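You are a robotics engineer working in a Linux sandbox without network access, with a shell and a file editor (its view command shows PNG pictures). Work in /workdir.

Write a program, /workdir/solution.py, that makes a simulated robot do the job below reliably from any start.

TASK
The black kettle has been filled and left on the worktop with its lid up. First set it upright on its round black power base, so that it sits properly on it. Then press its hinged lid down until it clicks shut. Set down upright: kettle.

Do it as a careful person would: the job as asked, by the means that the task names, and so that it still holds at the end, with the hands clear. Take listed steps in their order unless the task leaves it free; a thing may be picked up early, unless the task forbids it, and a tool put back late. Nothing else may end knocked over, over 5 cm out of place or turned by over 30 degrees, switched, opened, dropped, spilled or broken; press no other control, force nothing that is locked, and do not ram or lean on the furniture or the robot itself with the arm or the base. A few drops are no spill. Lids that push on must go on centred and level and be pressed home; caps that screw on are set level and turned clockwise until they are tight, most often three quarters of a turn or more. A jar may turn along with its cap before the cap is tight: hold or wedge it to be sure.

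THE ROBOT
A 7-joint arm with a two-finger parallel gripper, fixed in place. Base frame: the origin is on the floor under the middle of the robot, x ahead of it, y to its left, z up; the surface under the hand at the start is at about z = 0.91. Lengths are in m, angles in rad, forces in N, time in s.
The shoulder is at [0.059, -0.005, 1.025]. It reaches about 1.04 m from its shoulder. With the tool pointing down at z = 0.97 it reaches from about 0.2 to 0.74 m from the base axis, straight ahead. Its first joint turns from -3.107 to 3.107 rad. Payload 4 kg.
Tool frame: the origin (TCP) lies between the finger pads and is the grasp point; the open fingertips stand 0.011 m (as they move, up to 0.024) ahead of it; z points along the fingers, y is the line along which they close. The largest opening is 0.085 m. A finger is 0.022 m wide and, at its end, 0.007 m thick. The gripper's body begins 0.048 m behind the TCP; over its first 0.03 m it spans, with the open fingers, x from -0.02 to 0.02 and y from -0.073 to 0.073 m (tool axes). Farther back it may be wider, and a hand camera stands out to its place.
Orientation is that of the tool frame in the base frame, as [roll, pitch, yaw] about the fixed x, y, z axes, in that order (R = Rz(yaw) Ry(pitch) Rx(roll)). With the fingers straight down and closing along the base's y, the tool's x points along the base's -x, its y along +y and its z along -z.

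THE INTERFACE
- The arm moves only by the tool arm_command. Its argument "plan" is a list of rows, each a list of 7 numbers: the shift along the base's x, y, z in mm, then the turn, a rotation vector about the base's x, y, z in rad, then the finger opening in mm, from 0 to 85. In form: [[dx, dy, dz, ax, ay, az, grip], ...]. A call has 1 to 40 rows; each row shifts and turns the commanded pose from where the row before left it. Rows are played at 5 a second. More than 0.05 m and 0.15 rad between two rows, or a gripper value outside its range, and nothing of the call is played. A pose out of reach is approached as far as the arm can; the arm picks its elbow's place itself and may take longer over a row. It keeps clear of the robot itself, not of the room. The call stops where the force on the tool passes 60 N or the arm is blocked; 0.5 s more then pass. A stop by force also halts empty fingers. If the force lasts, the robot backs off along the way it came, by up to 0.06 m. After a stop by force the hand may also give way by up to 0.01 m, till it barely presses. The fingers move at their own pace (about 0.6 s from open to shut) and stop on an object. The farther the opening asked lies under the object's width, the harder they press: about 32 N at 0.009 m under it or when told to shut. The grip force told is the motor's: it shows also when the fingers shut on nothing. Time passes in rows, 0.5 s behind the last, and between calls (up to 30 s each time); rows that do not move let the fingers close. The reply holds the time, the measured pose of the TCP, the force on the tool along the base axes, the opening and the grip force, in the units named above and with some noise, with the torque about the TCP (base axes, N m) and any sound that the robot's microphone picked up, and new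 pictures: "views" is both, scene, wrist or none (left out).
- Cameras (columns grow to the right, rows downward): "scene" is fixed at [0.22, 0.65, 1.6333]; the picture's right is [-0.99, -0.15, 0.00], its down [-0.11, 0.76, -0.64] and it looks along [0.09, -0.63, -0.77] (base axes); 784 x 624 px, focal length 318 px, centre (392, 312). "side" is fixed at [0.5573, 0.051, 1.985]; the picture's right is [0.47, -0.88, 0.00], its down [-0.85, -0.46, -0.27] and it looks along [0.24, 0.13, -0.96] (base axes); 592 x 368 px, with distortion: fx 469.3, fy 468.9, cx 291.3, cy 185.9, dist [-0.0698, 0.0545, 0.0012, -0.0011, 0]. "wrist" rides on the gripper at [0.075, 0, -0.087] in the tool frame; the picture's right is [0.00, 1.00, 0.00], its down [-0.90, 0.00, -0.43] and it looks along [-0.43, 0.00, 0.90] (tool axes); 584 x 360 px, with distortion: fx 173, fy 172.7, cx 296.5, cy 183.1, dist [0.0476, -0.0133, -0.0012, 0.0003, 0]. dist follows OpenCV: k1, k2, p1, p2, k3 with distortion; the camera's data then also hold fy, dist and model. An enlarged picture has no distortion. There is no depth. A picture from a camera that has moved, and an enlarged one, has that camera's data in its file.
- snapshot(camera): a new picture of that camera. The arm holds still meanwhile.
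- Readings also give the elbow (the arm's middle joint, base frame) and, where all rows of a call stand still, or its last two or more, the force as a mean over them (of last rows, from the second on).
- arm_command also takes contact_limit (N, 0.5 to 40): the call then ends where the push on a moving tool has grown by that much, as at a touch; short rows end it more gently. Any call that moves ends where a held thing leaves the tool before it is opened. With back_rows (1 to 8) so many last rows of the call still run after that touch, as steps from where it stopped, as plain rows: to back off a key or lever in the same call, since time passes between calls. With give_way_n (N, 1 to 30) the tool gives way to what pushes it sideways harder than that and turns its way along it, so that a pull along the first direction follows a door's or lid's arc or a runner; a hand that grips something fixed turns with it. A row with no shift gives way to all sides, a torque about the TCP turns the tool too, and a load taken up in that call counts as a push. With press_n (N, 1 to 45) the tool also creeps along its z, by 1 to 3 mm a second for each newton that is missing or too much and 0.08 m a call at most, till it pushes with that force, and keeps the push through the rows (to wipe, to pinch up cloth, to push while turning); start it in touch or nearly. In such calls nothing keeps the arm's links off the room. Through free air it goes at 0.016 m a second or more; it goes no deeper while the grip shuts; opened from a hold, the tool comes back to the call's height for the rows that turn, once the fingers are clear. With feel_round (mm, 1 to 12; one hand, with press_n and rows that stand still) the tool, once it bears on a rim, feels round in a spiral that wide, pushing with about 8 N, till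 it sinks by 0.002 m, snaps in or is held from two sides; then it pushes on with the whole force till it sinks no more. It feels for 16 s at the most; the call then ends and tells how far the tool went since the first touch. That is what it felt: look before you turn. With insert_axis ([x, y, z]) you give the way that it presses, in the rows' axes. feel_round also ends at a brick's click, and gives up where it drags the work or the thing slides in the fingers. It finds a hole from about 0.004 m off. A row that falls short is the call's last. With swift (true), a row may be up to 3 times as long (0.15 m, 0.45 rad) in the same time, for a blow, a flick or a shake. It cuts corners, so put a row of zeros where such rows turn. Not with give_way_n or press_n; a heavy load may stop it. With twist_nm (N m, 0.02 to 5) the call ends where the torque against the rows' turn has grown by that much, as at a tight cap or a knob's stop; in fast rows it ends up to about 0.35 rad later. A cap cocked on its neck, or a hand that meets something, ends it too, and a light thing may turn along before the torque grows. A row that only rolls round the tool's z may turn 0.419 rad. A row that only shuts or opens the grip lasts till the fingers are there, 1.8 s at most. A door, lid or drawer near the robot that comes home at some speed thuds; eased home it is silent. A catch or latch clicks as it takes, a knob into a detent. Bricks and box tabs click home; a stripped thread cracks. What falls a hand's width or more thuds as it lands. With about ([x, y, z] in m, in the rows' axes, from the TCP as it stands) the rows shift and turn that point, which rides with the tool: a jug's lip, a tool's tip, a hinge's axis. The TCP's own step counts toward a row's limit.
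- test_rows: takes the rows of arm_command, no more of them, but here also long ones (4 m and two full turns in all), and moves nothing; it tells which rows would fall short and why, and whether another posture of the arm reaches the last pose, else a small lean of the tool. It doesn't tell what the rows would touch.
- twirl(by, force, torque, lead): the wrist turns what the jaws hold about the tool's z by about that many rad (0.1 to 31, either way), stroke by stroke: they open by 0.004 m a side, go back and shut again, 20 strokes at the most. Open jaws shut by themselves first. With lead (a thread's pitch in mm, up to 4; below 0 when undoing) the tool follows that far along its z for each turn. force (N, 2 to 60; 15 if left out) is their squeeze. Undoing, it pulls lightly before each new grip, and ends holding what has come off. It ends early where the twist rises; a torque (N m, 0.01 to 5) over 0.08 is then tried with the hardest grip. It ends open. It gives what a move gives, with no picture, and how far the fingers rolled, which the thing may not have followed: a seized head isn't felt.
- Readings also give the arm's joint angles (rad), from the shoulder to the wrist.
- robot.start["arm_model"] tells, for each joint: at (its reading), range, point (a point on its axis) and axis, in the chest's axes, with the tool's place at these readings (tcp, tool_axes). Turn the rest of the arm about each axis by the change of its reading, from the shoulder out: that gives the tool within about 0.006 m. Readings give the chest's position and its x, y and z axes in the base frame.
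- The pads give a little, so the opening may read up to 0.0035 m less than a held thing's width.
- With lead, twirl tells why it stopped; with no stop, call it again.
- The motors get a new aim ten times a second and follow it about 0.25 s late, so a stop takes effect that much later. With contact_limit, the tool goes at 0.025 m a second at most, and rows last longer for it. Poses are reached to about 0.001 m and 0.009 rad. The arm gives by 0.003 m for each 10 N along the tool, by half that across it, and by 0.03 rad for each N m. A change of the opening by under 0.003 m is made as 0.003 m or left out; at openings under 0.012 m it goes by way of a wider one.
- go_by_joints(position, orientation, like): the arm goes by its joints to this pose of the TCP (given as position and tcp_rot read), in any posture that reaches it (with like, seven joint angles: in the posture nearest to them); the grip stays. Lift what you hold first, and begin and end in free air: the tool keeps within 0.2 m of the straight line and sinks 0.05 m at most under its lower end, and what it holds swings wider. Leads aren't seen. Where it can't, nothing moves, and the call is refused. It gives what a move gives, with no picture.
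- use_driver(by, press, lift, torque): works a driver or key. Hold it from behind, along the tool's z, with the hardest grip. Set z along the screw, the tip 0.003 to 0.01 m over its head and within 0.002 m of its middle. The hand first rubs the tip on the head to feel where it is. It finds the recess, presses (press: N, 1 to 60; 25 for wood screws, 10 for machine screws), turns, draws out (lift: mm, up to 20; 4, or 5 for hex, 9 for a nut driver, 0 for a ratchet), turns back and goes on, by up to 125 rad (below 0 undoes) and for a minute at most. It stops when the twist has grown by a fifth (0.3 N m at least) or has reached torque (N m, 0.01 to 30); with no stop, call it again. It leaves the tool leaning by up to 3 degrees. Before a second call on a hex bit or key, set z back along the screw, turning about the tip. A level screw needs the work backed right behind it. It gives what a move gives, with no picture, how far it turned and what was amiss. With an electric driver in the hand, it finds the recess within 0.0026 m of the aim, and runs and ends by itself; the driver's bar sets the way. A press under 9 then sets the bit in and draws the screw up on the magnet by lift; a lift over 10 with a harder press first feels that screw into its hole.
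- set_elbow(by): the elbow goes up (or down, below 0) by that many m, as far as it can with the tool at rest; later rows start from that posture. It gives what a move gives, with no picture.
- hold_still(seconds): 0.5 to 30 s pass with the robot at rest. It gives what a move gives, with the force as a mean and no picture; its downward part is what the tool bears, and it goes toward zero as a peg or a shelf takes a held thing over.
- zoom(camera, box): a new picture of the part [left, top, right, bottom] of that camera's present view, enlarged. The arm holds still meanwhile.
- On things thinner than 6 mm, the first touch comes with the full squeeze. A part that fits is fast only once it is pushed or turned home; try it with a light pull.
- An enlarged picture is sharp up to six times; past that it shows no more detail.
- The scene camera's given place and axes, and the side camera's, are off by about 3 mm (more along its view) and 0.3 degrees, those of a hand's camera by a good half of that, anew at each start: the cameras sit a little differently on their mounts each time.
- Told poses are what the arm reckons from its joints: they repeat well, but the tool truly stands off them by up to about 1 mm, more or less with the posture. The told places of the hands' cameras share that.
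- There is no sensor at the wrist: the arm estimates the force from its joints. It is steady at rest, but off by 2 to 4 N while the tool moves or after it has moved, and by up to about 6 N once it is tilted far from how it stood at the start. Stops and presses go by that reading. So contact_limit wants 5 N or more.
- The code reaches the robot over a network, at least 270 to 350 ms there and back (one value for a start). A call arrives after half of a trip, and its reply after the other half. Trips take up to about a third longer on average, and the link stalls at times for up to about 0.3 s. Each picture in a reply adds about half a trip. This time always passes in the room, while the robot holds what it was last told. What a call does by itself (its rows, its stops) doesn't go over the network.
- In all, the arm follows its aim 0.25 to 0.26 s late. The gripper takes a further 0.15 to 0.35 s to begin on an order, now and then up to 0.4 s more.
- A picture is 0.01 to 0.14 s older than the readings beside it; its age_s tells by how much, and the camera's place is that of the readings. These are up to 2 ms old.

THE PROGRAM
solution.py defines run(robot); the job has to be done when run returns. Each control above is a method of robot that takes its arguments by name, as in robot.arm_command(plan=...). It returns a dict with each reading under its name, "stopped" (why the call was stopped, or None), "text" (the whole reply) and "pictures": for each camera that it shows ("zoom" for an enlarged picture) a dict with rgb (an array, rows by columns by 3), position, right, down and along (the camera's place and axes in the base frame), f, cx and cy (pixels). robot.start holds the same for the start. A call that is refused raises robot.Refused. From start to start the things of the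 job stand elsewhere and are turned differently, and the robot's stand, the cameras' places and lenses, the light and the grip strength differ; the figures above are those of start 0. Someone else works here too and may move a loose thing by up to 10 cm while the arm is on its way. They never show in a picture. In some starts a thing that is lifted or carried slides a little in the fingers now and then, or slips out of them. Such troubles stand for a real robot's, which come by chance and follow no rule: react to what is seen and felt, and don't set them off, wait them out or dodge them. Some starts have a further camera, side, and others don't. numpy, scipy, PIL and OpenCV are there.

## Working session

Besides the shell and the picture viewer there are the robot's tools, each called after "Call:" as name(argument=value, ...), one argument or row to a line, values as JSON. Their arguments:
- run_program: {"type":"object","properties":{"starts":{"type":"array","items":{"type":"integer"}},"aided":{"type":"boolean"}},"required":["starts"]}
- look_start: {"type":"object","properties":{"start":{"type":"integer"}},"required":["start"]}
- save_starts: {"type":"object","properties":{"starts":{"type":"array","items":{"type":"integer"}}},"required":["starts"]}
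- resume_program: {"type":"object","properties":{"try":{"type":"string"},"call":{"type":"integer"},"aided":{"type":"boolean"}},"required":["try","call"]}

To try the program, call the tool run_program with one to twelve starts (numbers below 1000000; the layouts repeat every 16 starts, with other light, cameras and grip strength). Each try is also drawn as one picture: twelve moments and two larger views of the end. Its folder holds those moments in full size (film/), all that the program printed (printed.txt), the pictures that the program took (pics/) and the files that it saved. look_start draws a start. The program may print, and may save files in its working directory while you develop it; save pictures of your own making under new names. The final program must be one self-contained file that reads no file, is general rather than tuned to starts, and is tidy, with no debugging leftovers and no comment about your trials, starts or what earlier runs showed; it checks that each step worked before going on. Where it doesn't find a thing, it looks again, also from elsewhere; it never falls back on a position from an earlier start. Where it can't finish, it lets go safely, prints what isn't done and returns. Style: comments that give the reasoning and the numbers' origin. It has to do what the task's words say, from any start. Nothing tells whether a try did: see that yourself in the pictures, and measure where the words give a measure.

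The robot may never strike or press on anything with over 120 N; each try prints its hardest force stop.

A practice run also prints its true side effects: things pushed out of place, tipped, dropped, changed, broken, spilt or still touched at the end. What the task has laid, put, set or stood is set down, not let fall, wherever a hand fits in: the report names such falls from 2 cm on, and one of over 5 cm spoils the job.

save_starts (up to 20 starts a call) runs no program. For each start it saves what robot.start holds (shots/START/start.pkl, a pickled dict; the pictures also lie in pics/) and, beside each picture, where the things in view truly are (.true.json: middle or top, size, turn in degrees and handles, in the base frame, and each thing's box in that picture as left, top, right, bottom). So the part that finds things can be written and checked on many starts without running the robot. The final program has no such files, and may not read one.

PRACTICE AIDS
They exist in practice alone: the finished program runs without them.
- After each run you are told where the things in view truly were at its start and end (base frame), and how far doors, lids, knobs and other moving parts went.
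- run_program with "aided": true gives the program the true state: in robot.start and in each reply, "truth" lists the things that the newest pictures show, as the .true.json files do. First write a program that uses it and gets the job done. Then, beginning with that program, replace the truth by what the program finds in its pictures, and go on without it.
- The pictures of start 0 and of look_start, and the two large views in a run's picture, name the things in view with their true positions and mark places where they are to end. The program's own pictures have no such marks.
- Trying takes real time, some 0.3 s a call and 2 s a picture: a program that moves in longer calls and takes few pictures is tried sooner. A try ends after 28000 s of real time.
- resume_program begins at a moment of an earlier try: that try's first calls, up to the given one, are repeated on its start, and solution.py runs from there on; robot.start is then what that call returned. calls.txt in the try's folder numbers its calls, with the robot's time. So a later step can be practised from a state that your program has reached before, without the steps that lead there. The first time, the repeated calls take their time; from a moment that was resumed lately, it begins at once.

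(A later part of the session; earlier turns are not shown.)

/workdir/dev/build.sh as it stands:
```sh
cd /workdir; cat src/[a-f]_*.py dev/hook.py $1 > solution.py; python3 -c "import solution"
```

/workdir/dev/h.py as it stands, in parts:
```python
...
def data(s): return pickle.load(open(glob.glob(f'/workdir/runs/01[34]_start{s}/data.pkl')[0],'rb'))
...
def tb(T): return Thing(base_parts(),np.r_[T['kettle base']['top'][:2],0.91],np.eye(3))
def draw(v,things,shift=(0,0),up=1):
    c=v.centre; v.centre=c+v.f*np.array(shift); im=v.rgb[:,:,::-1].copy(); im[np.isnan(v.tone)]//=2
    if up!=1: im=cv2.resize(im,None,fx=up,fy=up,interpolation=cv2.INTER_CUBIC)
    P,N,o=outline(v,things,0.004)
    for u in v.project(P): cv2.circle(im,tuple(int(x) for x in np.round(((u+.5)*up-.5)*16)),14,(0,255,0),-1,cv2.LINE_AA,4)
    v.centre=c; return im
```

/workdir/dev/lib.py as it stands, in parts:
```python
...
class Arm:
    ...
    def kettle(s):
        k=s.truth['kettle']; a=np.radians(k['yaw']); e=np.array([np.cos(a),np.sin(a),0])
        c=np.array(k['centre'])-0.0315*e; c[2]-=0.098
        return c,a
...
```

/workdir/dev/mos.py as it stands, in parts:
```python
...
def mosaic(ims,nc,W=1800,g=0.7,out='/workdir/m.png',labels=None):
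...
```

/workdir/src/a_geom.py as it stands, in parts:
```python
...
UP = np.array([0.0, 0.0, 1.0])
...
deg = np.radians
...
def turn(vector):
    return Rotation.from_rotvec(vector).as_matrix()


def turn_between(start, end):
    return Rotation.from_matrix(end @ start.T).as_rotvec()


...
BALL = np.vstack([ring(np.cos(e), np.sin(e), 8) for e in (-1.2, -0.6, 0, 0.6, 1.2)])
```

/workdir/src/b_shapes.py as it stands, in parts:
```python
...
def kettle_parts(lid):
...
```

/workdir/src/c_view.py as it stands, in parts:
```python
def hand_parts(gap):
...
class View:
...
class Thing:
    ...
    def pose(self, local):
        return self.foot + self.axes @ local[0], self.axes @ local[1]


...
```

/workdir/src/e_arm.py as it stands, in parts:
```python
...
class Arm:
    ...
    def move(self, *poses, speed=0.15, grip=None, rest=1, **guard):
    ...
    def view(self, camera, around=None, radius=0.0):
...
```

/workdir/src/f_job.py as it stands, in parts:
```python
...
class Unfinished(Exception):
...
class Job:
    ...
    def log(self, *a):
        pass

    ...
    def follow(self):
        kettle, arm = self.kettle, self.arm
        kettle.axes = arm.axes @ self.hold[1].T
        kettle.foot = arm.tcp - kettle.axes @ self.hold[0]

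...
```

Call:
run_program(
  starts=[8,3,10],
  aided=true,
)

```text
start 8: the program ran to its end; ended at 86 s after 39 calls; force stops 0; side effects: none; picture: runs/017_start8/film.png
truly, at the start (base frame, m): kettle middle [0.785, 0.226, 1.008], turned 105.0 degrees; kettle base top [0.856, -0.115, 0.927], turned -169.0 degrees; kettle lid middle [0.779, 0.246, 1.166], turned to 81.9 degrees (shut 0.0, open 82.0); hob power key middle [0.402, -0.098, 0.916], slid to -0.0 (shut 0.0, open 0.002); hob minus key middle [0.374, -0.127, 0.916], slid to -0.0 (shut 0.0, open 0.002); hob plus key middle [0.346, -0.155, 0.916], slid to -0.0 (shut 0.0, open 0.002); hob one zone key middle [0.303, -0.197, 0.916], slid to -0.0 (shut 0.0, open 0.002); pan lid middle [0.474, -0.304, 1.021], turned -135.0 degrees; dryer dial middle [0.407, -0.079, 0.762], turned to 0.0 degrees (shut 0.0, open 300.0); dryer water tank middle [0.707, 0.06, 0.762], slid to 0.0 (shut 0.0, open 0.26); hob two zone key middle [0.275, -0.226, 0.916], slid to -0.0 (shut 0.0, open 0.002); saucepan middle [0.457, -0.357, 0.967], turned -107.0 degrees
truly, at the end (base frame, m): kettle middle [0.84, -0.088, 1.024], turned 111.0 degrees; kettle base top [0.856, -0.115, 0.927], turned -169.0 degrees; kettle lid middle [0.832, -0.068, 1.182], turned to 81.9 degrees (shut 0.0, open 82.0); pan lid middle [0.474, -0.304, 1.021], turned -135.0 degrees; pan lid middle [0.679, -0.361, 1.031], turned -135.0 degrees; saucepan middle [0.457, -0.357, 0.967], turned -107.0 degrees; stew pan middle [0.679, -0.361, 0.964], turned -135.0 degrees
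truly, parts that move: kettle lid turns from 0 (shut) to 82 (open) degrees: 81.9 at the start, 81.8 to 81.9 on the way, 81.9 at the end; hob power key slides from 0 (shut) to 2 (open) mm: -0 at the start, -0 to -0 on the way, -0 at the end; hob minus key slides from 0 (shut) to 2 (open) mm: -0 at the start, -0 to -0 on the way, -0 at the end; hob plus key slides from 0 (shut) to 2 (open) mm: -0 at the start, -0 to -0 on the way, -0 at the end; hob one zone key slides from 0 (shut) to 2 (open) mm: -0 at the start, -0 to -0 on the way, -0 at the end; dryer dial turns from 0 (shut) to 300 (open) degrees: 0 at the start, 0 to 0 on the way, 0 at the end; dryer water tank slides from 0 (shut) to 260 (open) mm: 0 at the start, 0 to 0 on the way, 0 at the end; hob two zone key slides from 0 (shut) to 2 (open) mm: -0 at the start, -0 to -0 on the way, -0 at the end
 13.3 survey    K [798 189 910] y105 ln[-0.  0.] s0.40 B s0.43 k-b[-64 309   0] | eK[ 4 -7  0] ey-0.4 eB[ 6 -5] T k-b[-63 311   0] ln[-0.   0.1] by-169 lid82 | F[ 1  2 -4] g85.3/0
 18.2 find kettle [0.49, 0.49]
 18.2 kettle    K [798 193 910] y105 ln[ 0. -0.] s0.49 B s0.43 k-b[-64 313   0] | eK[ 4 -3  0] ey-0.4 eB[ 6 -5] T k-b[-63 311   0] ln[-0.   0.1] by-169 lid82 | F[ 2 -1 -5] g85.3/0
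 22.9 base      K [798 193 910] y105 ln[ 0. -0.] s0.49 B s0.69 k-b[-60 311   0] | eK[ 4 -3  0] ey-0.4 eB[ 2 -3] T k-b[-63 311   0] ln[-0.   0.1] by-169 lid82 | F[ 1  1 -4] g85.3/0
 22.9 route     137.15 112.15
 31.4 ready     K [797 195 910] y105 ln[ 0. -0.] s0.57 B s0.69 k-b[-61 313   0] | eK[ 4 -1  0] ey0.3 eB[ 2 -3] T k-b[-63 311   0] ln[-0.   0.1] by-169 lid82 | F[ 2  0 -4] g47.3/0 q[ 1.2  0.7  1.   1.9  0.7 -0.3 -0.9]
 39.3 at        K [797 195 910] y105 ln[ 0. -0.] s0.57 B s0.69 k-b[-61 313   0] | eK[ 4 -1  0] ey0.3 eB[ 2 -3] T k-b[-63 311   0] ln[-0.   0.1] by-169 lid82 | F[ 3  0 -4] g50.5/0
 45.1 hold      K [799 194 924] y106 ln[ 0.6 -0.3] s0.51 B s0.69 k-b[-59 313  14] | eK[ 2  0 -2] ey-0.3 eB[ 2 -3] T k-b[-60 309  16] ln[1.6 0.6] by-169 lid82 | F[  1  -1 -17] g44.7/19
 52.7 hold      K [720  11 938] y113 ln[ 0.  -1.1] s0.49 B s0.69 k-b[-138  129   28] | eK[ 3  0 -3] ey0.4 eB[ 2 -3] T k-b[-139  126   31] ln[1.1 0.6] by-169 lid82 | F[  2  -2 -18] g44.7/20
 60.0 hold      K [ 858 -119  938] y111 ln[-0.3 -0.2] s0.38 B s0.69 k-b[ 1 -1 28] | eK[ 5 -1 -5] ey-0.7 eB[ 2 -3] T k-b[-3 -3 33] ln[1.2 1.2] by-169 lid82 | F[  2  -3 -19] g44.7/20
 62.9 over      K [ 858 -119  938] y111 ln[-0.3 -0.2] s0.38 B s0.69 k-b[ 1 -1 28] | eK[ 6 -1 -5] ey-1.6 eB[ 2 -3] T k-b[-4 -3 33] ln[1.  1.6] by-169 lid82 | F[  4  -1 -18] g44.7/20 q[ 0.3  0.8  0.9  1.6  1.3 -1.  -0.8]
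   STOP stopped in row 13: the force on the tool changed by as much as was asked; the commanded po
 66.3 down      K [ 857 -119  924] y112 ln[ 0.7 -0.1] s0.38 B s0.69 k-b[ 0 -1 14] | eK[ 6  0 -5] ey-0.1 eB[ 2 -3] T k-b[-5 -4 19] ln[2.2 1.3] by-169 lid82 | F[  4  -1 -13] g44.7/20
 72.1 open      K [ 857 -119  924] y112 ln[ 0.7 -0.1] s0.38 B s0.69 k-b[ 0 -1 14] | eK[ 6 -1 -2] ey1.0 eB[ 2 -3] T k-b[-5 -2 16] ln[0. 0.] by-169 lid82 | F[ 2 -2 -4] g46.7/0
 85.2 seated?   K [ 860 -123  924] y110 ln[2.5 1. ] s0.37 B s0.65 k-b[ 0 -5 14] | eK[ 8 -5 -2] ey-1.6 eB[ 4 -3] T k-b[-5 -2 16] ln[0. 0.] by-169 lid82 | F[ 2  1 -4] g46.7/0

start 3: the program ran to its end; ended at 76 s after 36 calls; force stops 0; side effects: none; picture: runs/017_start3/film.png
truly, at the start (base frame, m): kettle middle [0.744, 0.271, 1.008], turned 166.0 degrees; kettle base top [0.805, -0.08, 0.927], turned -67.0 degrees; kettle lid middle [0.723, 0.276, 1.166], turned to 81.9 degrees (shut 0.0, open 82.0); pan lid middle [0.403, -0.233, 1.021], turned -135.0 degrees; pan lid middle [0.608, -0.29, 1.031], turned -135.0 degrees; saucepan middle [0.387, -0.287, 0.967], turned -107.0 degrees; hob power key middle [0.332, -0.028, 0.916], slid to -0.0 (shut 0.0, open 0.002); stew pan middle [0.608, -0.29, 0.964], turned -135.0 degrees; hob minus key middle [0.303, -0.056, 0.916], slid to -0.0 (shut 0.0, open 0.002); hob plus key middle [0.275, -0.084, 0.916], slid to -0.0 (shut 0.0, open 0.002); hob one zone key middle [0.233, -0.127, 0.916], slid to -0.0 (shut 0.0, open 0.002); hob two zone key middle [0.204, -0.155, 0.916], slid to -0.0 (shut 0.0, open 0.002); hob three zone key middle [0.176, -0.183, 0.916], slid to -0.0 (shut 0.0, open 0.002); kettle base middle [0.805, -0.08, 0.921], turned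 -67.0 degrees; dryer dial middle [0.336, -0.008, 0.762], turned to 0.0 degrees (shut 0.0, open 300.0); hob four zone key middle [0.148, -0.211, 0.916], slid to -0.0 (shut 0.0, open 0.002)
truly, at the end (base frame, m): kettle middle [0.706, 0.16, 1.008], turned -154.0 degrees; kettle base top [0.805, -0.08, 0.927], turned -67.0 degrees; kettle lid middle [0.731, 0.171, 1.112], turned to 2.9 degrees (shut 0.0, open 82.0); pan lid middle [0.403, -0.233, 1.021], turned -135.0 degrees; hob power key middle [0.332, -0.028, 0.916], slid to -0.0 (shut 0.0, open 0.002); hob minus key middle [0.303, -0.056, 0.916], slid to -0.0 (shut 0.0, open 0.002); hob plus key middle [0.275, -0.084, 0.916], slid to -0.0 (shut 0.0, open 0.002); saucepan middle [0.387, -0.287, 0.967], turned -107.0 degrees; hob one zone key middle [0.233, -0.127, 0.916], slid to -0.0 (shut 0.0, open 0.002); pan lid middle [0.608, -0.29, 1.031], turned -135.0 degrees
truly, parts that move: kettle lid turns from 0 (shut) to 82 (open) degrees: 81.9 at the start, 2.9 to 82 on the way, 2.9 at the end; hob power key slides from 0 (shut) to 2 (open) mm: -0 at the start, -0 to -0 on the way, -0 at the end; hob minus key slides from 0 (shut) to 2 (open) mm: -0 at the start, -0 to -0 on the way, -0 at the end; hob plus key slides from 0 (shut) to 2 (open) mm: -0 at the start, -0 to -0 on the way, -0 at the end; hob one zone key slides from 0 (shut) to 2 (open) mm: -0 at the start, -0 to -0 on the way, -0 at the end; hob two zone key slides from 0 (shut) to 2 (open) mm: -0 at the start, -0 to -0 on the way, -0 at the end; hob three zone key slides from 0 (shut) to 2 (open) mm: -0 at the start, -0 to -0 on the way, -0 at the end; dryer dial turns from 0 (shut) to 300 (open) degrees: 0 at the start, 0 to 0 on the way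, 0 at the end
 13.7 survey    K [777 266 910] y165 ln[-0.  0.] s0.41 B s0.46 k-b[-31 345   0] | eK[2 3 0] ey-0.6 eB[2 1] T k-b[-31 343   0] ln[ 0.  -0.1] by-67 lid82 | F[0 0 1] g85.3/0
 18.8 find kettle [0.58, 0.48]
 18.8 kettle    K [776 264 910] y166 ln[-0. -0.] s0.58 B s0.46 k-b[-31 343   0] | eK[1 1 0] ey0.2 eB[2 1] T k-b[-31 343   0] ln[ 0.  -0.1] by-67 lid82 | F[ 0 -1  1] g85.3/0
 23.4 base      K [776 264 910] y166 ln[-0. -0.] s0.58 B s0.72 k-b[-30 344   0] | eK[1 1 0] ey0.2 eB[1 0] T k-b[-31 343   0] ln[ 0.  -0.1] by-67 lid82 | F[0 1 0] g85.3/0
 23.4 route     139.31 124.31
 34.8 ready     K [774 264 910] y166 ln[-0. -0.] s0.64 B s0.72 k-b[-32 344   0] | eK[0 1 0] ey0.0 eB[1 0] T k-b[-31 343   0] ln[ 0.  -0.1] by-67 lid82 | F[0 0 2] g47.3/0 q[-0.2  0.7 -0.1  1.6 -1.2  1.1  2.4]
 42.8 at        K [774 264 910] y166 ln[-0. -0.] s0.64 B s0.72 k-b[-32 344   0] | eK[0 1 0] ey0.0 eB[1 0] T k-b[-31 343   0] ln[ 0.  -0.1] by-67 lid82 | F[0 0 0] g50.0/0
 47.7 hold      K [775 265 920] y166 ln[1.1 0.5] s0.65 B s0.72 k-b[-31 345  10] | eK[-1  0 -2] ey-0.2 eB[1 0] T k-b[-29 345  12] ln[1.4 0.6] by-67 lid82 | F[  0  -1 -14] g44.3/20
 54.3 hold      K [662  44 938] y123 ln[ 1.  -0.3] s0.12 B s0.72 k-b[-145  124   28] | eK[ -60 -126   24] ey-67.4 eB[1 0] T k-b[-84 250   4] ln[-1. -3.] by-67 lid82 | F[  0   1 -10] g40.7/16
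   STOP stopped in row 5: the held thing left the tool; the commanded pose is now the measured one
   STOP stopped in row 5: the force on the tool changed by as much as was asked; the commanded pos
 59.8 down      K [687  23 935] y124 ln[-2.4  0.6] s0.12 B s0.72 k-b[-119  103   25] | eK[ -49 -150   22] ey-82.5 eB[1 0] T k-b[-69 253   3] ln[ 1.4 -2.3] by-67 lid3 | F[-1 -1  2] g36.7/30
 64.1 open      K [687  23 935] y124 ln[-2.4  0.6] s0.12 B s0.72 k-b[-119  103   25] | eK[ -47 -151   25] ey-81.7 eB[1 0] T k-b[-71 254   0] ln[-0. -0.] by-67 lid3 | F[ 0 -1  0] g48.7/0
 75.2 seated?   K [691  19 932] y120 ln[-1.4  3.2] s0.14 B s0.54 k-b[-114   99   22] | eK[ -43 -155   22] ey-86.0 eB[1 0] T k-b[-71 254   0] ln[-0. -0.] by-67 lid3 | F[ 2  0 -1] g48.7/0

start 10: the program ran to its end; ended at 64 s after 27 calls; force stops 0; side effects: none; picture: runs/017_start10/film.png
truly, at the start (base frame, m): kettle middle [0.668, 0.201, 1.008], turned -71.0 degrees; kettle base top [0.756, -0.107, 0.927], turned -52.0 degrees; kettle lid middle [0.675, 0.18, 1.166], turned to 81.9 degrees (shut 0.0, open 82.0); kettle switch middle [0.584, 0.147, 0.932], turned to -0.0 degrees (shut 0.0, open 14.0); hob power key middle [0.332, -0.098, 0.916], slid to -0.0 (shut 0.0, open 0.002); hob minus key middle [0.303, -0.127, 0.916], slid to -0.0 (shut 0.0, open 0.002); hob plus key middle [0.275, -0.155, 0.916], slid to -0.0 (shut 0.0, open 0.002); kettle base middle [0.756, -0.107, 0.921], turned -52.0 degrees; pan lid middle [0.403, -0.304, 1.021], turned -135.0 degrees; hob one zone key middle [0.233, -0.197, 0.916], slid to -0.0 (shut 0.0, open 0.002); toaster browning dial middle [0.892, 0.048, 0.948], turned to 100.0 degrees (shut 0.0, open 250.0)
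truly, at the end (base frame, m): kettle middle [0.603, 0.231, 1.008], turned -166.0 degrees; kettle base top [0.756, -0.107, 0.927], turned -52.0 degrees; kettle lid middle [0.582, 0.225, 1.166], turned to 81.9 degrees (shut 0.0, open 82.0); pan lid middle [0.403, -0.304, 1.021], turned -135.0 degrees; hob power key middle [0.332, -0.098, 0.916], slid to -0.0 (shut 0.0, open 0.002); hob minus key middle [0.303, -0.127, 0.916], slid to -0.0 (shut 0.0, open 0.002); hob plus key middle [0.275, -0.155, 0.916], slid to -0.0 (shut 0.0, open 0.002); pan lid middle [0.608, -0.361, 1.031], turned -135.0 degrees; saucepan middle [0.387, -0.357, 0.967], turned -107.0 degrees; hob one zone key middle [0.233, -0.197, 0.916], slid to -0.0 (shut 0.0, open 0.002)
truly, parts that move: kettle lid turns from 0 (shut) to 82 (open) degrees: 81.9 at the start, 81.8 to 81.9 on the way, 81.9 at the end; kettle switch turns from 0 (shut) to 14 (open) degrees: -0 at the start, -0 to -0 on the way, 0 at the end; hob power key slides from 0 (shut) to 2 (open) mm: -0 at the start, -0 to -0 on the way, -0 at the end; hob minus key slides from 0 (shut) to 2 (open) mm: -0 at the start, -0 to -0 on the way, -0 at the end; hob plus key slides from 0 (shut) to 2 (open) mm: -0 at the start, -0 to -0 on the way, -0 at the end; hob one zone key slides from 0 (shut) to 2 (open) mm: -0 at the start, -0 to -0 on the way, -0 at the end; toaster browning dial turns from 0 (shut) to 250 (open) degrees: 100 at the start, 100 to 100 on the way, 100 at the end; toaster lever slides from 0 (shut) to 76 (open) mm: -0 at the start, -0 to -0 on the way, -0 at the end
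 11.4 survey    K [660 234 910] y-70 ln[-0. -0.] s0.49 B s0.32 k-b[-98 339   0] | eK[2 2 0] ey1.0 eB[2 1] T k-b[-98 338   0] ln[0.2 0.1] by-52 lid82 | F[-1 -1 -1] g85.3/0
 17.1 find kettle [0.51, 0.45]
 17.1 kettle    K [659 232 910] y-70 ln[-0. -0.] s0.51 B s0.32 k-b[-100  338    0] | eK[1 1 0] ey1.3 eB[2 1] T k-b[-98 338   0] ln[0.2 0.1] by-52 lid82 | F[ 1 -2  0] g85.3/0
 17.1 swivel    -92.43 -80.0 50.0
 26.4 ready     K [657 232 910] y-70 ln[-0. -0.] s0.62 B s0.32 k-b[-101  338    0] | eK[-1  1  0] ey1.0 eB[2 1] T k-b[-98 338   0] ln[0.2 0.1] by-52 lid82 | F[-2 -1  2] g42.5/0 q[-0.2  0.3 -0.1  1.9 -0.7  0.5  1.2]
 41.2 swivelled K [631 245 910] y-163 ln[0. 0.] s0.62 B s0.32 k-b[-127  351    0] | eK[-4  7 -2] ey3.4 eB[2 1] T k-b[-121  345    2] ln[ 2.  -0.6] by-52 lid82 | F[-1 -3 -4] g23.2/35 q[ 1.4  0.9  1.4  1.4 -0.3  1.3 -1.3]
 56.1 find kettle [0.54, 0.42]
 56.1 kettle    K [636 241 910] y-166 ln[ 0. -0.] s0.54 B s0.32 k-b[-123  346    0] | eK[2 2 0] ey0.4 eB[2 1] T k-b[-122  345    0] ln[-0.1 -0. ] by-52 lid82 | F[-2 -2 -2] g42.5/0
 61.6 base      K [636 241 910] y-166 ln[ 0. -0.] s0.54 B s0.69 k-b[-121  346    0] | eK[2 2 0] ey0.4 eB[0 2] T k-b[-122  345    0] ln[-0.1 -0. ] by-52 lid82 | F[-2 -1 -3] g42.5/0
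 61.6 route     142.08 107.08
Not done: the arm cannot get above the handle
```

View /workdir/runs/017_start3/film.png

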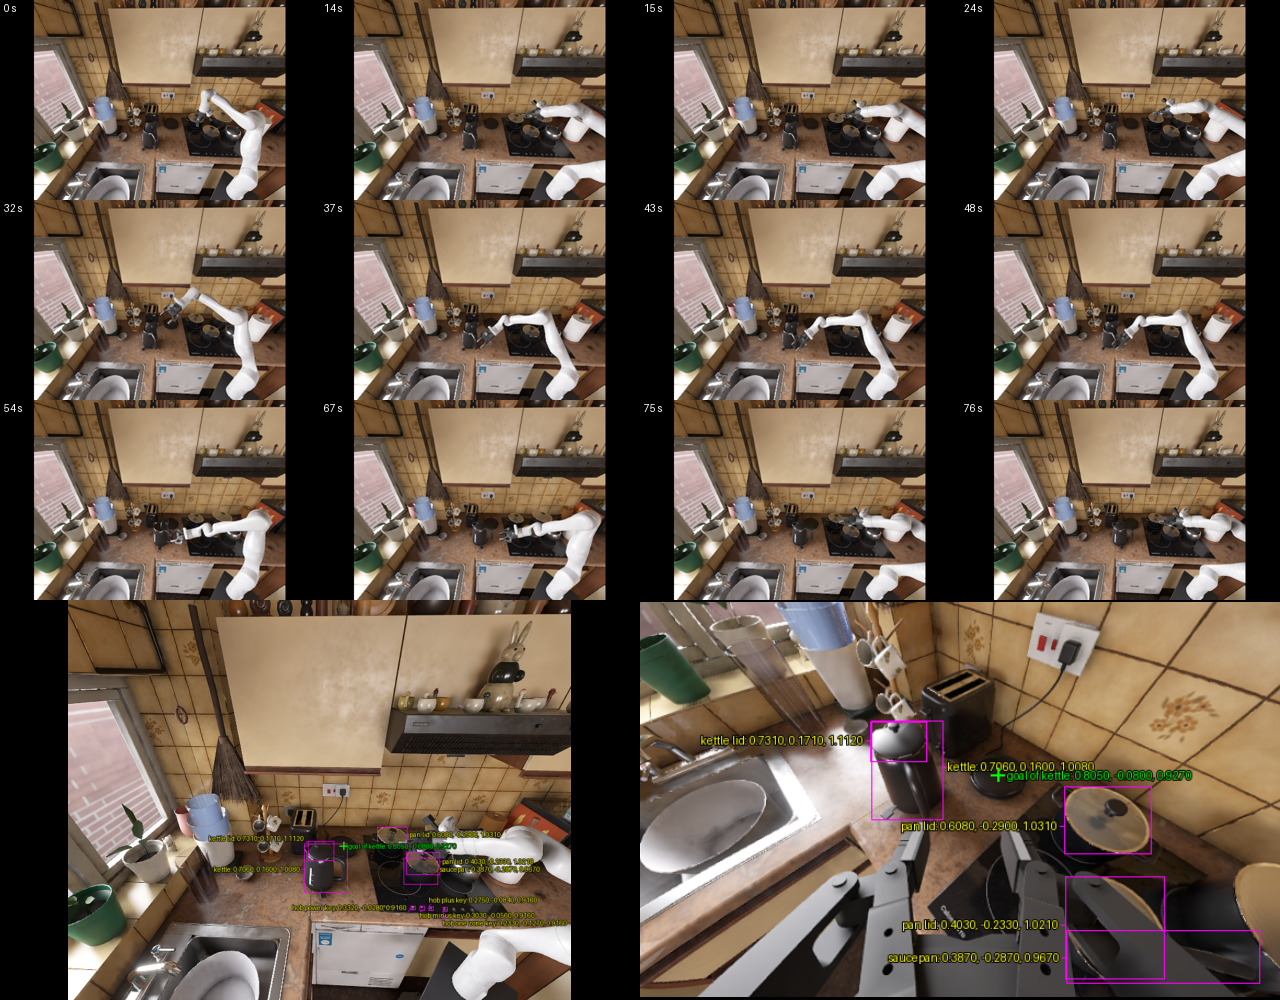

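```bash
cd /workdir && cat runs/017_start3/calls.txt | cut -c1-200; ls runs/017_start3 runs/017_start3/film
```

```text
1 4.1 s arm_command
2 13.7 s go_by_joints
3 14.0 s snapshot
4 14.6 s snapshot
5 18.8 s go_by_joints
6 19.2 s zoom
7 19.6 s zoom
8 23.4 s go_by_joints
9 23.8 s snapshot
10 24.4 s snapshot
11 25.1 s zoom
12 25.7 s zoom
13 31.7 s go_by_joints
14 34.8 s arm_command
15 35.1 s zoom
16 35.7 s zoom
17 37.2 s arm_command
18 40.3 s arm_command
19 42.8 s arm_command
20 45.4 s arm_command
21 47.7 s arm_command
22 48.0 s zoom
23 48.6 s zoom
24 52.7 s arm_command
25 54.3 s arm_command
26 54.7 s zoom
27 55.2 s zoom
28 58.0 s arm_command
29 59.8 s arm_command
30 62.0 s arm_command
31 64.1 s arm_command
32 66.8 s arm_command
33 69.7 s arm_command
34 75.2 s go_by_joints
35 75.5 s zoom
36 76.0 s zoom
runs/017_start3:
calls.txt
data.pkl
film
film.png
pics
printed.txt
solution.py

runs/017_start3/film:
00_0s.png
01_14s.png
02_15s.png
03_24s.png
04_32s.png
05_37s.png
06_43s.png
07_48s.png
08_54s.png
09_67s.png
10_75s.png
11_76s.png
```

```bash
cd /workdir && ls runs/017_start3/pics | grep png; cat dev/mos.py; python3 dev/mos.py 3 $(ls runs/017_start3/pics/*.png | tail -8 | head -6)
```

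```text
000_scene.png
000_side.png
000_wrist.png
004_wrist.png
005_scene.png
007_zoom.png
008_zoom.png
011_wrist.png
012_scene.png
013_zoom.png
014_zoom.png
018_zoom.png
019_zoom.png
027_zoom.png
029_zoom.png
033_zoom.png
034_zoom.png
045_zoom.png
046_zoom.png
import sys,cv2,numpy as np
def mosaic(ims,nc,W=1800,g=0.7,out='/workdir/m.png',labels=None):
    w=W//nc; L=[]
    for i,im in enumerate(ims):
        im=(255*(im/255.)**g).astype(np.uint8); sc=w/im.shape[1]
        if im.shape[0]*sc>w: sc=w/im.shape[0]
        im=cv2.resize(im,None,fx=sc,fy=sc,interpolation=cv2.INTER_AREA if sc<1 else cv2.INTER_CUBIC)
        if labels: cv2.putText(im,str(labels[i]),(4,18),0,0.6,(0,255,255),2)
        L.append(im)
    while len(L)%nc: L.append(L[0][:1]*0)
    rows=[]
    for i in range(0,len(L),nc):
        H=max(x.shape[0] for x in L[i:i+nc]); rows.append(np.hstack([np.pad(x[:,:w],((0,H-x.shape[0]),(0,max(0,w-x.shape[1])),(0,0))) for x in L[i:i+nc]]))
    cv2.imwrite(out,np.vstack(rows))
if __name__=='__main__':
    nc=int(sys.argv[1]); fs=sys.argv[2:]
    mosaic([cv2.imread(f) for f in fs],nc,labels=[f.split('/')[-3][4:]+' '+f.split('/')[-1][:-4] if f.count('/')>1 else f for f in fs])
```

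View /workdir/m.png

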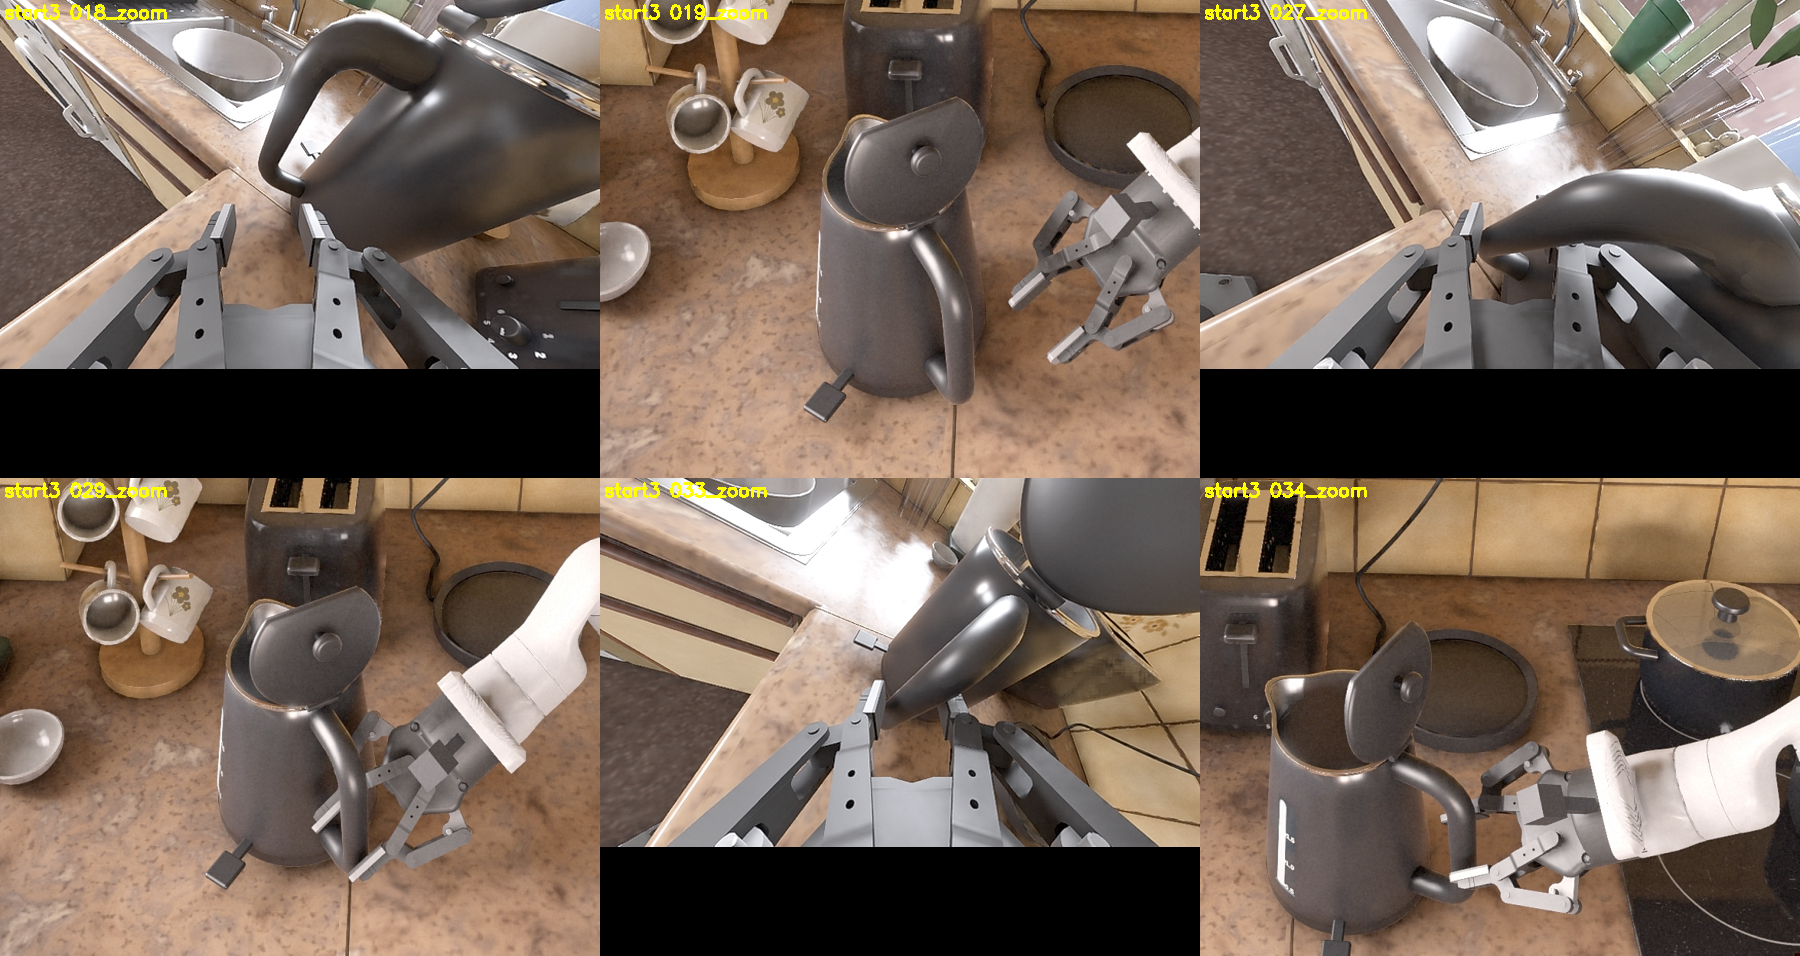

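```bash
cd /workdir && cat > dev/x1.py <<'EOF'
def _carry(self, way, speed):
    arm = self.arm
    for k in way:
        a = (arm.tcp, arm.axes); b = k.pose(self.hold)
        for s in (0.5, 1.0):
            ok = arm.move((a[0] + s * (b[0] - a[0]), turn(s * turn_between(a[1], b[1])) @ a[1]), speed=speed, rest=3)
            arm.view('scene', self.kettle.foot + 0.13 * UP, 0.3)
            self.follow(); self.log('step')
    return ok
Job.carry = _carry
def _stop(self): raise Unfinished('end')
Job.put_down = _stop
EOF
sh dev/build.sh dev/x1.py
```

```text
(no output)
```

Call:
run_program(
  starts=[3],
  aided=true,
)

```text
start 3: the program ran to its end; ended at 102 s after 67 calls; force stops 0; side effects: kettle is still touched; picture: runs/018_start3/film.png
truly, at the start (base frame, m): kettle middle [0.744, 0.271, 1.008], turned 166.0 degrees; kettle base top [0.805, -0.08, 0.927], turned -67.0 degrees; kettle lid middle [0.723, 0.276, 1.166], turned to 81.9 degrees (shut 0.0, open 82.0); pan lid middle [0.403, -0.233, 1.021], turned -135.0 degrees; pan lid middle [0.608, -0.29, 1.031], turned -135.0 degrees; saucepan middle [0.387, -0.287, 0.967], turned -107.0 degrees; hob power key middle [0.332, -0.028, 0.916], slid to -0.0 (shut 0.0, open 0.002); stew pan middle [0.608, -0.29, 0.964], turned -135.0 degrees; hob minus key middle [0.303, -0.056, 0.916], slid to -0.0 (shut 0.0, open 0.002); hob plus key middle [0.275, -0.084, 0.916], slid to -0.0 (shut 0.0, open 0.002); hob one zone key middle [0.233, -0.127, 0.916], slid to -0.0 (shut 0.0, open 0.002); hob two zone key middle [0.204, -0.155, 0.916], slid to -0.0 (shut 0.0, open 0.002); hob three zone key middle [0.176, -0.183, 0.916], slid to -0.0 (shut 0.0, open 0.002); kettle base middle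 [0.805, -0.08, 0.921], turned -67.0 degrees; dryer dial middle [0.336, -0.008, 0.762], turned to 0.0 degrees (shut 0.0, open 300.0); hob four zone key middle [0.148, -0.211, 0.916], slid to -0.0 (shut 0.0, open 0.002)
truly, at the end (base frame, m): kettle middle [0.79, -0.053, 1.036], turned 125.0 degrees; kettle base top [0.805, -0.08, 0.927], turned -67.0 degrees; kettle lid middle [0.775, -0.036, 1.195], turned to 81.8 degrees (shut 0.0, open 82.0); kettle switch middle [0.855, 0.022, 0.961], turned to 0.0 degrees (shut 0.0, open 14.0); kettle base middle [0.805, -0.08, 0.921], turned -67.0 degrees; toaster browning dial middle [0.892, 0.119, 0.948], turned to 100.0 degrees (shut 0.0, open 250.0); toaster lever middle [0.98, 0.073, 1.037], slid to -0.0 (shut 0.0, open 0.076); toaster cancel button middle [0.937, 0.159, 0.948], slid to -0.0 (shut 0.0, open 0.002); kettle cord middle [0.948, -0.127, 1.004]; toaster middle [1.002, 0.052, 1.005], turned -135.0 degrees; dryer water tank middle [0.636, 0.131, 0.762], slid to 0.0 (shut 0.0, open 0.26); pan lid middle [0.608, -0.29, 1.031], turned -135.0 degrees; kettle plug middle [0.945, -0.219, 1.2], turned -135.0 degrees; stew pan middle [0.608, -0.29, 0.964], turned -135.0 degrees; coffee cup middle [1.012, 0.256, 1.018], turned 82.0 degrees; kettle socket switch middle [0.988, -0.187, 1.2], turned to 16.0 degrees (shut 0.0, open 16.0)
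truly, parts that move: kettle lid turns from 0 (shut) to 82 (open) degrees: 81.9 at the start, 81.8 to 81.9 on the way, 81.8 at the end; hob power key slides from 0 (shut) to 2 (open) mm: -0 at the start, -0 to -0 on the way, -0 at the end; hob minus key slides from 0 (shut) to 2 (open) mm: -0 at the start, -0 to -0 on the way, -0 at the end; hob plus key slides from 0 (shut) to 2 (open) mm: -0 at the start, -0 to -0 on the way, -0 at the end; hob one zone key slides from 0 (shut) to 2 (open) mm: -0 at the start, -0 to -0 on the way, -0 at the end; hob two zone key slides from 0 (shut) to 2 (open) mm: -0 at the start, -0 to -0 on the way, -0 at the end; hob three zone key slides from 0 (shut) to 2 (open) mm: -0 at the start, -0 to -0 on the way, -0 at the end; dryer dial turns from 0 (shut) to 300 (open) degrees: 0 at the start, 0 to 0 on the way, 0 at the end
-2.0 eB[1 0] T k-b[-121  163   11] ln[0.1 0. ] by-67 lid82 | F[  0   0 -14] g43.7/21
 73.5 step      K [671  61 922] y128 ln[ 0.1 -0.1] s0.64 B s0.74 k-b[-135  142   12] | eK[-4 -1  0] ey-1.9 eB[1 0] T k-b[-130  143   12] ln[0.6 0.1] by-67 lid82 | F[  1  -1 -14] g43.7/21
 76.4 step      K [663  44 923] y124 ln[0.1 0.2] s0.64 B s0.74 k-b[-143  124   13] | eK[-3  1  0] ey-1.6 eB[1 0] T k-b[-139  123   14] ln[0.9 0. ] by-67 lid82 | F[  2   0 -13] g43.7/20
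 78.8 step      K [662  44 930] y124 ln[-0.2  0.1] s0.64 B s0.74 k-b[-144  124   20] | eK[-2  1  0] ey-1.7 eB[1 0] T k-b[-141  123   20] ln[ 0.3 -0.4] by-67 lid82 | F[  0  -1 -15] g43.7/20
 81.0 step      K [663  43 940] y124 ln[ 0.2 -0. ] s0.64 B s0.74 k-b[-143  123   30] | eK[-4 -1  1] ey-2.0 eB[1 0] T k-b[-138  124   29] ln[0.7 0.2] by-67 lid82 | F[ -1  -3 -14] g43.7/20
 81.0 hold      K [665  43 942] y126 ln[ 1.1 -0.4] s0.70 B s0.74 k-b[-141  123   32] | eK[-1 -1  2] ey-0.0 eB[1 0] T k-b[-138  124   29] ln[0.7 0.2] by-67 lid82 | F[ -1  -3 -14] g43.7/20
 84.4 step      K [664  44 940] y125 ln[ 0.3 -0. ] s0.70 B s0.74 k-b[-142  124   30] | eK[1 0 2] ey0.4 eB[1 0] T k-b[-142  124   28] ln[ 0.  -0.1] by-67 lid82 | F[  0  -2 -14] g43.7/20
 86.7 step      K [661  43 939] y124 ln[ 0.1 -0.2] s0.70 B s0.74 k-b[-145  124   29] | eK[2 1 2] ey0.7 eB[1 0] T k-b[-146  123   27] ln[-0.4 -0.5] by-67 lid82 | F[  1  -2 -14] g43.7/20
 90.6 step      K [734 -19 940] y124 ln[ 0.3 -0. ] s0.70 B s0.74 k-b[-72  61  30] | eK[-1  0  7] ey-0.6 eB[1 0] T k-b[-70  61  23] ln[0.2 0.1] by-67 lid82 | F[ -2  -1 -13] g43.3/19
 94.7 step      K [805 -81 937] y124 ln[-0.2 -0. ] s0.70 B s0.74 k-b[-1  0 27] | eK[-2 -1  7] ey-0.8 eB[1 0] T k-b[ 3  0 20] ln[-0.3  0.5] by-67 lid82 | F[ -1  -1 -14] g43.7/20
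 94.7 hold      K [805 -80 933] y125 ln[-0.4  0.1] s0.57 B s0.74 k-b[-1  0 23] | eK[-3 -2  3] ey-0.9 eB[1 0] T k-b[ 3  2 20] ln[-0.5  0.7] by-67 lid82 | F[ -1  -1 -14] g43.7/20
 98.0 step      K [806 -79 936] y125 ln[-0.4  0.1] s0.57 B s0.74 k-b[ 0  1 26] | eK[-3 -2  3] ey-1.1 eB[1 0] T k-b[ 4  3 23] ln[-0.5  0.6] by-67 lid82 | F[ -2  -2 -14] g43.7/19
100.9 step      K [806 -81 941] y124 ln[0.1 0. ] s0.57 B s0.74 k-b[ 0  0 31] | eK[-4 -2  3] ey-1.5 eB[1 0] T k-b[ 4  2 28] ln[0.2 0.7] by-67 lid82 | F[  0  -1 -14] g43.7/20
100.9 over      K [806 -81 941] y124 ln[0.1 0. ] s0.57 B s0.74 k-b[ 0  0 31] | eK[-4 -2  3] ey-1.5 eB[1 0] T k-b[ 4  2 28] ln[0.2 0.7] by-67 lid82 | F[  0  -1 -14] g43.7/20 q[-0.3  0.5  0.   1.6 -1.4  0.7  2.5]
Not done: end
```

```bash
cd /workdir && cut -c1-10,60- runs/018_start3/printed.txt | head -40
```

```text
 13.7 surv.46 k-b[-31 345   0] | eK[2 3 0] ey-0.6 eB[2 1] T k-b[-31 343   0] ln[ 0.  -0.1] by-67 lid82 | F[0 0 1] g85.3/0
 18.9 find
 18.9 kett.46 k-b[-31 344   0] | eK[1 1 0] ey0.2 eB[2 1] T k-b[-31 343   0] ln[ 0.  -0.1] by-67 lid82 | F[ 0 -1  0] g85.3/0
 23.6 base.74 k-b[-30 344   0] | eK[1 1 0] ey0.2 eB[1 0] T k-b[-31 343   0] ln[ 0.  -0.1] by-67 lid82 | F[-1  2  0] g85.3/0
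 23.6 rout
 34.9 read.74 k-b[-32 344   0] | eK[0 1 0] ey0.0 eB[1 0] T k-b[-31 343   0] ln[ 0.  -0.1] by-67 lid82 | F[0 0 3] g47.3/0 q[-0.2  0.7 -0.1  1.6 -1.2  1.1  2.3]
 42.8 at  .74 k-b[-32 344   0] | eK[0 1 0] ey0.0 eB[1 0] T k-b[-31 343   0] ln[ 0.  -0.1] by-67 lid82 | F[ 0  0 -1] g50.4/0
 47.6 holds0.74 k-b[-34 349   2] | eK[-2  1 -3] ey-0.3 eB[1 0] T k-b[-30 348   6] ln[-0.2  1.5] by-67 lid82 | F[  0  -1 -14] g44.3/22
 50.7 step.74 k-b[-39 327  12] | eK[-2  0 -1] ey-0.9 eB[1 0] T k-b[-36 328  13] ln[2.6 0.6] by-67 lid82 | F[ -1  -2 -12] g44.3/21
 53.8 steps0.74 k-b[-51 312   8] | eK[-3 -1 -1] ey-1.0 eB[1 0] T k-b[-47 313   9] ln[0.7 0.5] by-67 lid82 | F[  1  -1 -15] g44.1/22
 56.0 steps0.74 k-b[-60 293   7] | eK[-2  1 -1] ey-0.7 eB[1 0] T k-b[-57 292   8] ln[ 0.9 -0.1] by-67 lid82 | F[  0   0 -13] g44.1/22
 58.1 steps0.74 k-b[-71 274   6] | eK[-3  0 -1] ey-1.3 eB[1 0] T k-b[-67 274   7] ln[0.7 0. ] by-67 lid82 | F[  0  -1 -13] g44.1/21
 60.3 steps0.74 k-b[-80 256   6] | eK[-3 -2 -1] ey-1.9 eB[1 0] T k-b[-76 257   7] ln[0.6 0.1] by-67 lid82 | F[  1  -1 -14] g44.1/21
 62.5 step.74 k-b[-88 236   8] | eK[-4 -1 -1] ey-2.1 eB[1 0] T k-b[-83 237   9] ln[0.9 0.1] by-67 lid82 | F[  0  -2 -13] g43.7/21
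 64.6 steps0.74 k-b[-98 217   8] | eK[-4 -3  0] ey-2.4 eB[1 0] T k-b[-93 220   8] ln[0.2 0. ] by-67 lid82 | F[  0   0 -13] g43.7/21
 66.9 steps0.74 k-b[-106  199   10] | eK[-2 -2 -1] ey-2.2 eB[1 0] T k-b[-103  200   10] ln[ 0.7 -0. ] by-67 lid82 | F[  1   0 -14] g43.7/21
 69.0 step.74 k-b[-116  180   11] | eK[-4 -2 -1] ey-2.3 eB[1 0] T k-b[-111  182   11] ln[0.6 0.1] by-67 lid82 | F[  1   0 -13] g43.7/21
 71.2 steps0.74 k-b[-126  162   11] | eK[-3 -1  0] ey-2.0 eB[1 0] T k-b[-121  163   11] ln[0.1 0. ] by-67 lid82 | F[  0   0 -14] g43.7/21
 73.5 steps0.74 k-b[-135  142   12] | eK[-4 -1  0] ey-1.9 eB[1 0] T k-b[-130  143   12] ln[0.6 0.1] by-67 lid82 | F[  1  -1 -14] g43.7/21
 76.4 step.74 k-b[-143  124   13] | eK[-3  1  0] ey-1.6 eB[1 0] T k-b[-139  123   14] ln[0.9 0. ] by-67 lid82 | F[  2   0 -13] g43.7/20
 78.8 steps0.74 k-b[-144  124   20] | eK[-2  1  0] ey-1.7 eB[1 0] T k-b[-141  123   20] ln[ 0.3 -0.4] by-67 lid82 | F[  0  -1 -15] g43.7/20
 81.0 steps0.74 k-b[-143  123   30] | eK[-4 -1  1] ey-2.0 eB[1 0] T k-b[-138  124   29] ln[0.7 0.2] by-67 lid82 | F[ -1  -3 -14] g43.7/20
 81.0 holds0.74 k-b[-141  123   32] | eK[-1 -1  2] ey-0.0 eB[1 0] T k-b[-138  124   29] ln[0.7 0.2] by-67 lid82 | F[ -1  -3 -14] g43.7/20
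 84.4 steps0.74 k-b[-142  124   30] | eK[1 0 2] ey0.4 eB[1 0] T k-b[-142  124   28] ln[ 0.  -0.1] by-67 lid82 | F[  0  -2 -14] g43.7/20
 86.7 steps0.74 k-b[-145  124   29] | eK[2 1 2] ey0.7 eB[1 0] T k-b[-146  123   27] ln[-0.4 -0.5] by-67 lid82 | F[  1  -2 -14] g43.7/20
 90.6 steps0.74 k-b[-72  61  30] | eK[-1  0  7] ey-0.6 eB[1 0] T k-b[-70  61  23] ln[0.2 0.1] by-67 lid82 | F[ -2  -1 -13] g43.3/19
 94.7 steps0.74 k-b[-1  0 27] | eK[-2 -1  7] ey-0.8 eB[1 0] T k-b[ 3  0 20] ln[-0.3  0.5] by-67 lid82 | F[ -1  -1 -14] g43.7/20
 94.7 holds0.74 k-b[-1  0 23] | eK[-3 -2  3] ey-0.9 eB[1 0] T k-b[ 3  2 20] ln[-0.5  0.7] by-67 lid82 | F[ -1  -1 -14] g43.7/20
 98.0 steps0.74 k-b[ 0  1 26] | eK[-3 -2  3] ey-1.1 eB[1 0] T k-b[ 4  3 23] ln[-0.5  0.6] by-67 lid82 | F[ -2  -2 -14] g43.7/19
100.9 step.74 k-b[ 0  0 31] | eK[-4 -2  3] ey-1.5 eB[1 0] T k-b[ 4  2 28] ln[0.2 0.7] by-67 lid82 | F[  0  -1 -14] g43.7/20
100.9 over.74 k-b[ 0  0 31] | eK[-4 -2  3] ey-1.5 eB[1 0] T k-b[ 4  2 28] ln[0.2 0.7] by-67 lid82 | F[  0  -1 -14] g43.7/20 q[-0.3  0.5  0.   1.6 -1.4  0.7  2.5]
Not done: 
```

```bash
cd /workdir && cat >> dev/h.py <<'EOF'
def load(run): return pickle.load(open(glob.glob(f'/workdir/runs/{run}*/data.pkl')[0],'rb'))
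SHOULDER=np.array([0.059,-0.005,1.025])
def vw(d):
    parts=[x@d['R'].T+d['p'] for x in hand_parts(d['gap'])]
    if d['cam']=='wrist': return View(d['pic'],0.005,parts[:5])
    J=[d['p']-0.31*d['R'][:,2],np.array(d['elbow']),SHOULDER]
    return View(d['pic'],0.007,parts+[np.vstack([a+0.065*BALL,b+0.065*BALL]) for a,b in zip(J,J[1:])])
def tk6(T):
    k=T['kettle']; l=T['kettle lid']; c=np.array(k['centre'])
    R=Rotation.align_vectors([np.array(k['handles'][0])-c,np.array(l['pivot'])-c,np.array(l['axis'])*0.1],[[0.094,0,0.015],[0.030,0,0.101],[0,0.1,0]])[0].as_matrix()
    return Thing(kettle_parts(deg(l['now'])),c-R@[0.0315,0,0.098],R)
EOF
cat > dev/t8.py <<'EOF'
exec(open('/workdir/dev/h.py').read())
D=load('017_start8')
for i,d in enumerate(D): print(i,d['cam'],d.get('tag'),d['pic']['rgb'].shape)
ims=[]
for d in D[-6:]:
    v=vw(d); ims.append(draw(v,[tk6(d['truth']),tb(d['truth'])]))
mosaic(ims,3)
EOF
python3 dev/t8.py
```

```text
0 wrist None (360, 584, 3)
1 scene survey (624, 784, 3)
2 wrist None (359, 584, 3)
3 scene find kettle (624, 784, 3)
4 wrist None (360, 584, 3)
5 scene None (624, 784, 3)
6 wrist None (359, 584, 3)
7 scene base (624, 784, 3)
8 wrist None (359, 584, 3)
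9 scene ready (624, 784, 3)
10 wrist None (359, 584, 3)
11 scene hold (624, 784, 3)
12 wrist None (359, 584, 3)
13 scene hold (624, 784, 3)
14 wrist None (359, 584, 3)
15 scene hold (624, 784, 3)
16 wrist None (359, 584, 3)
17 scene seated? (624, 784, 3)
```

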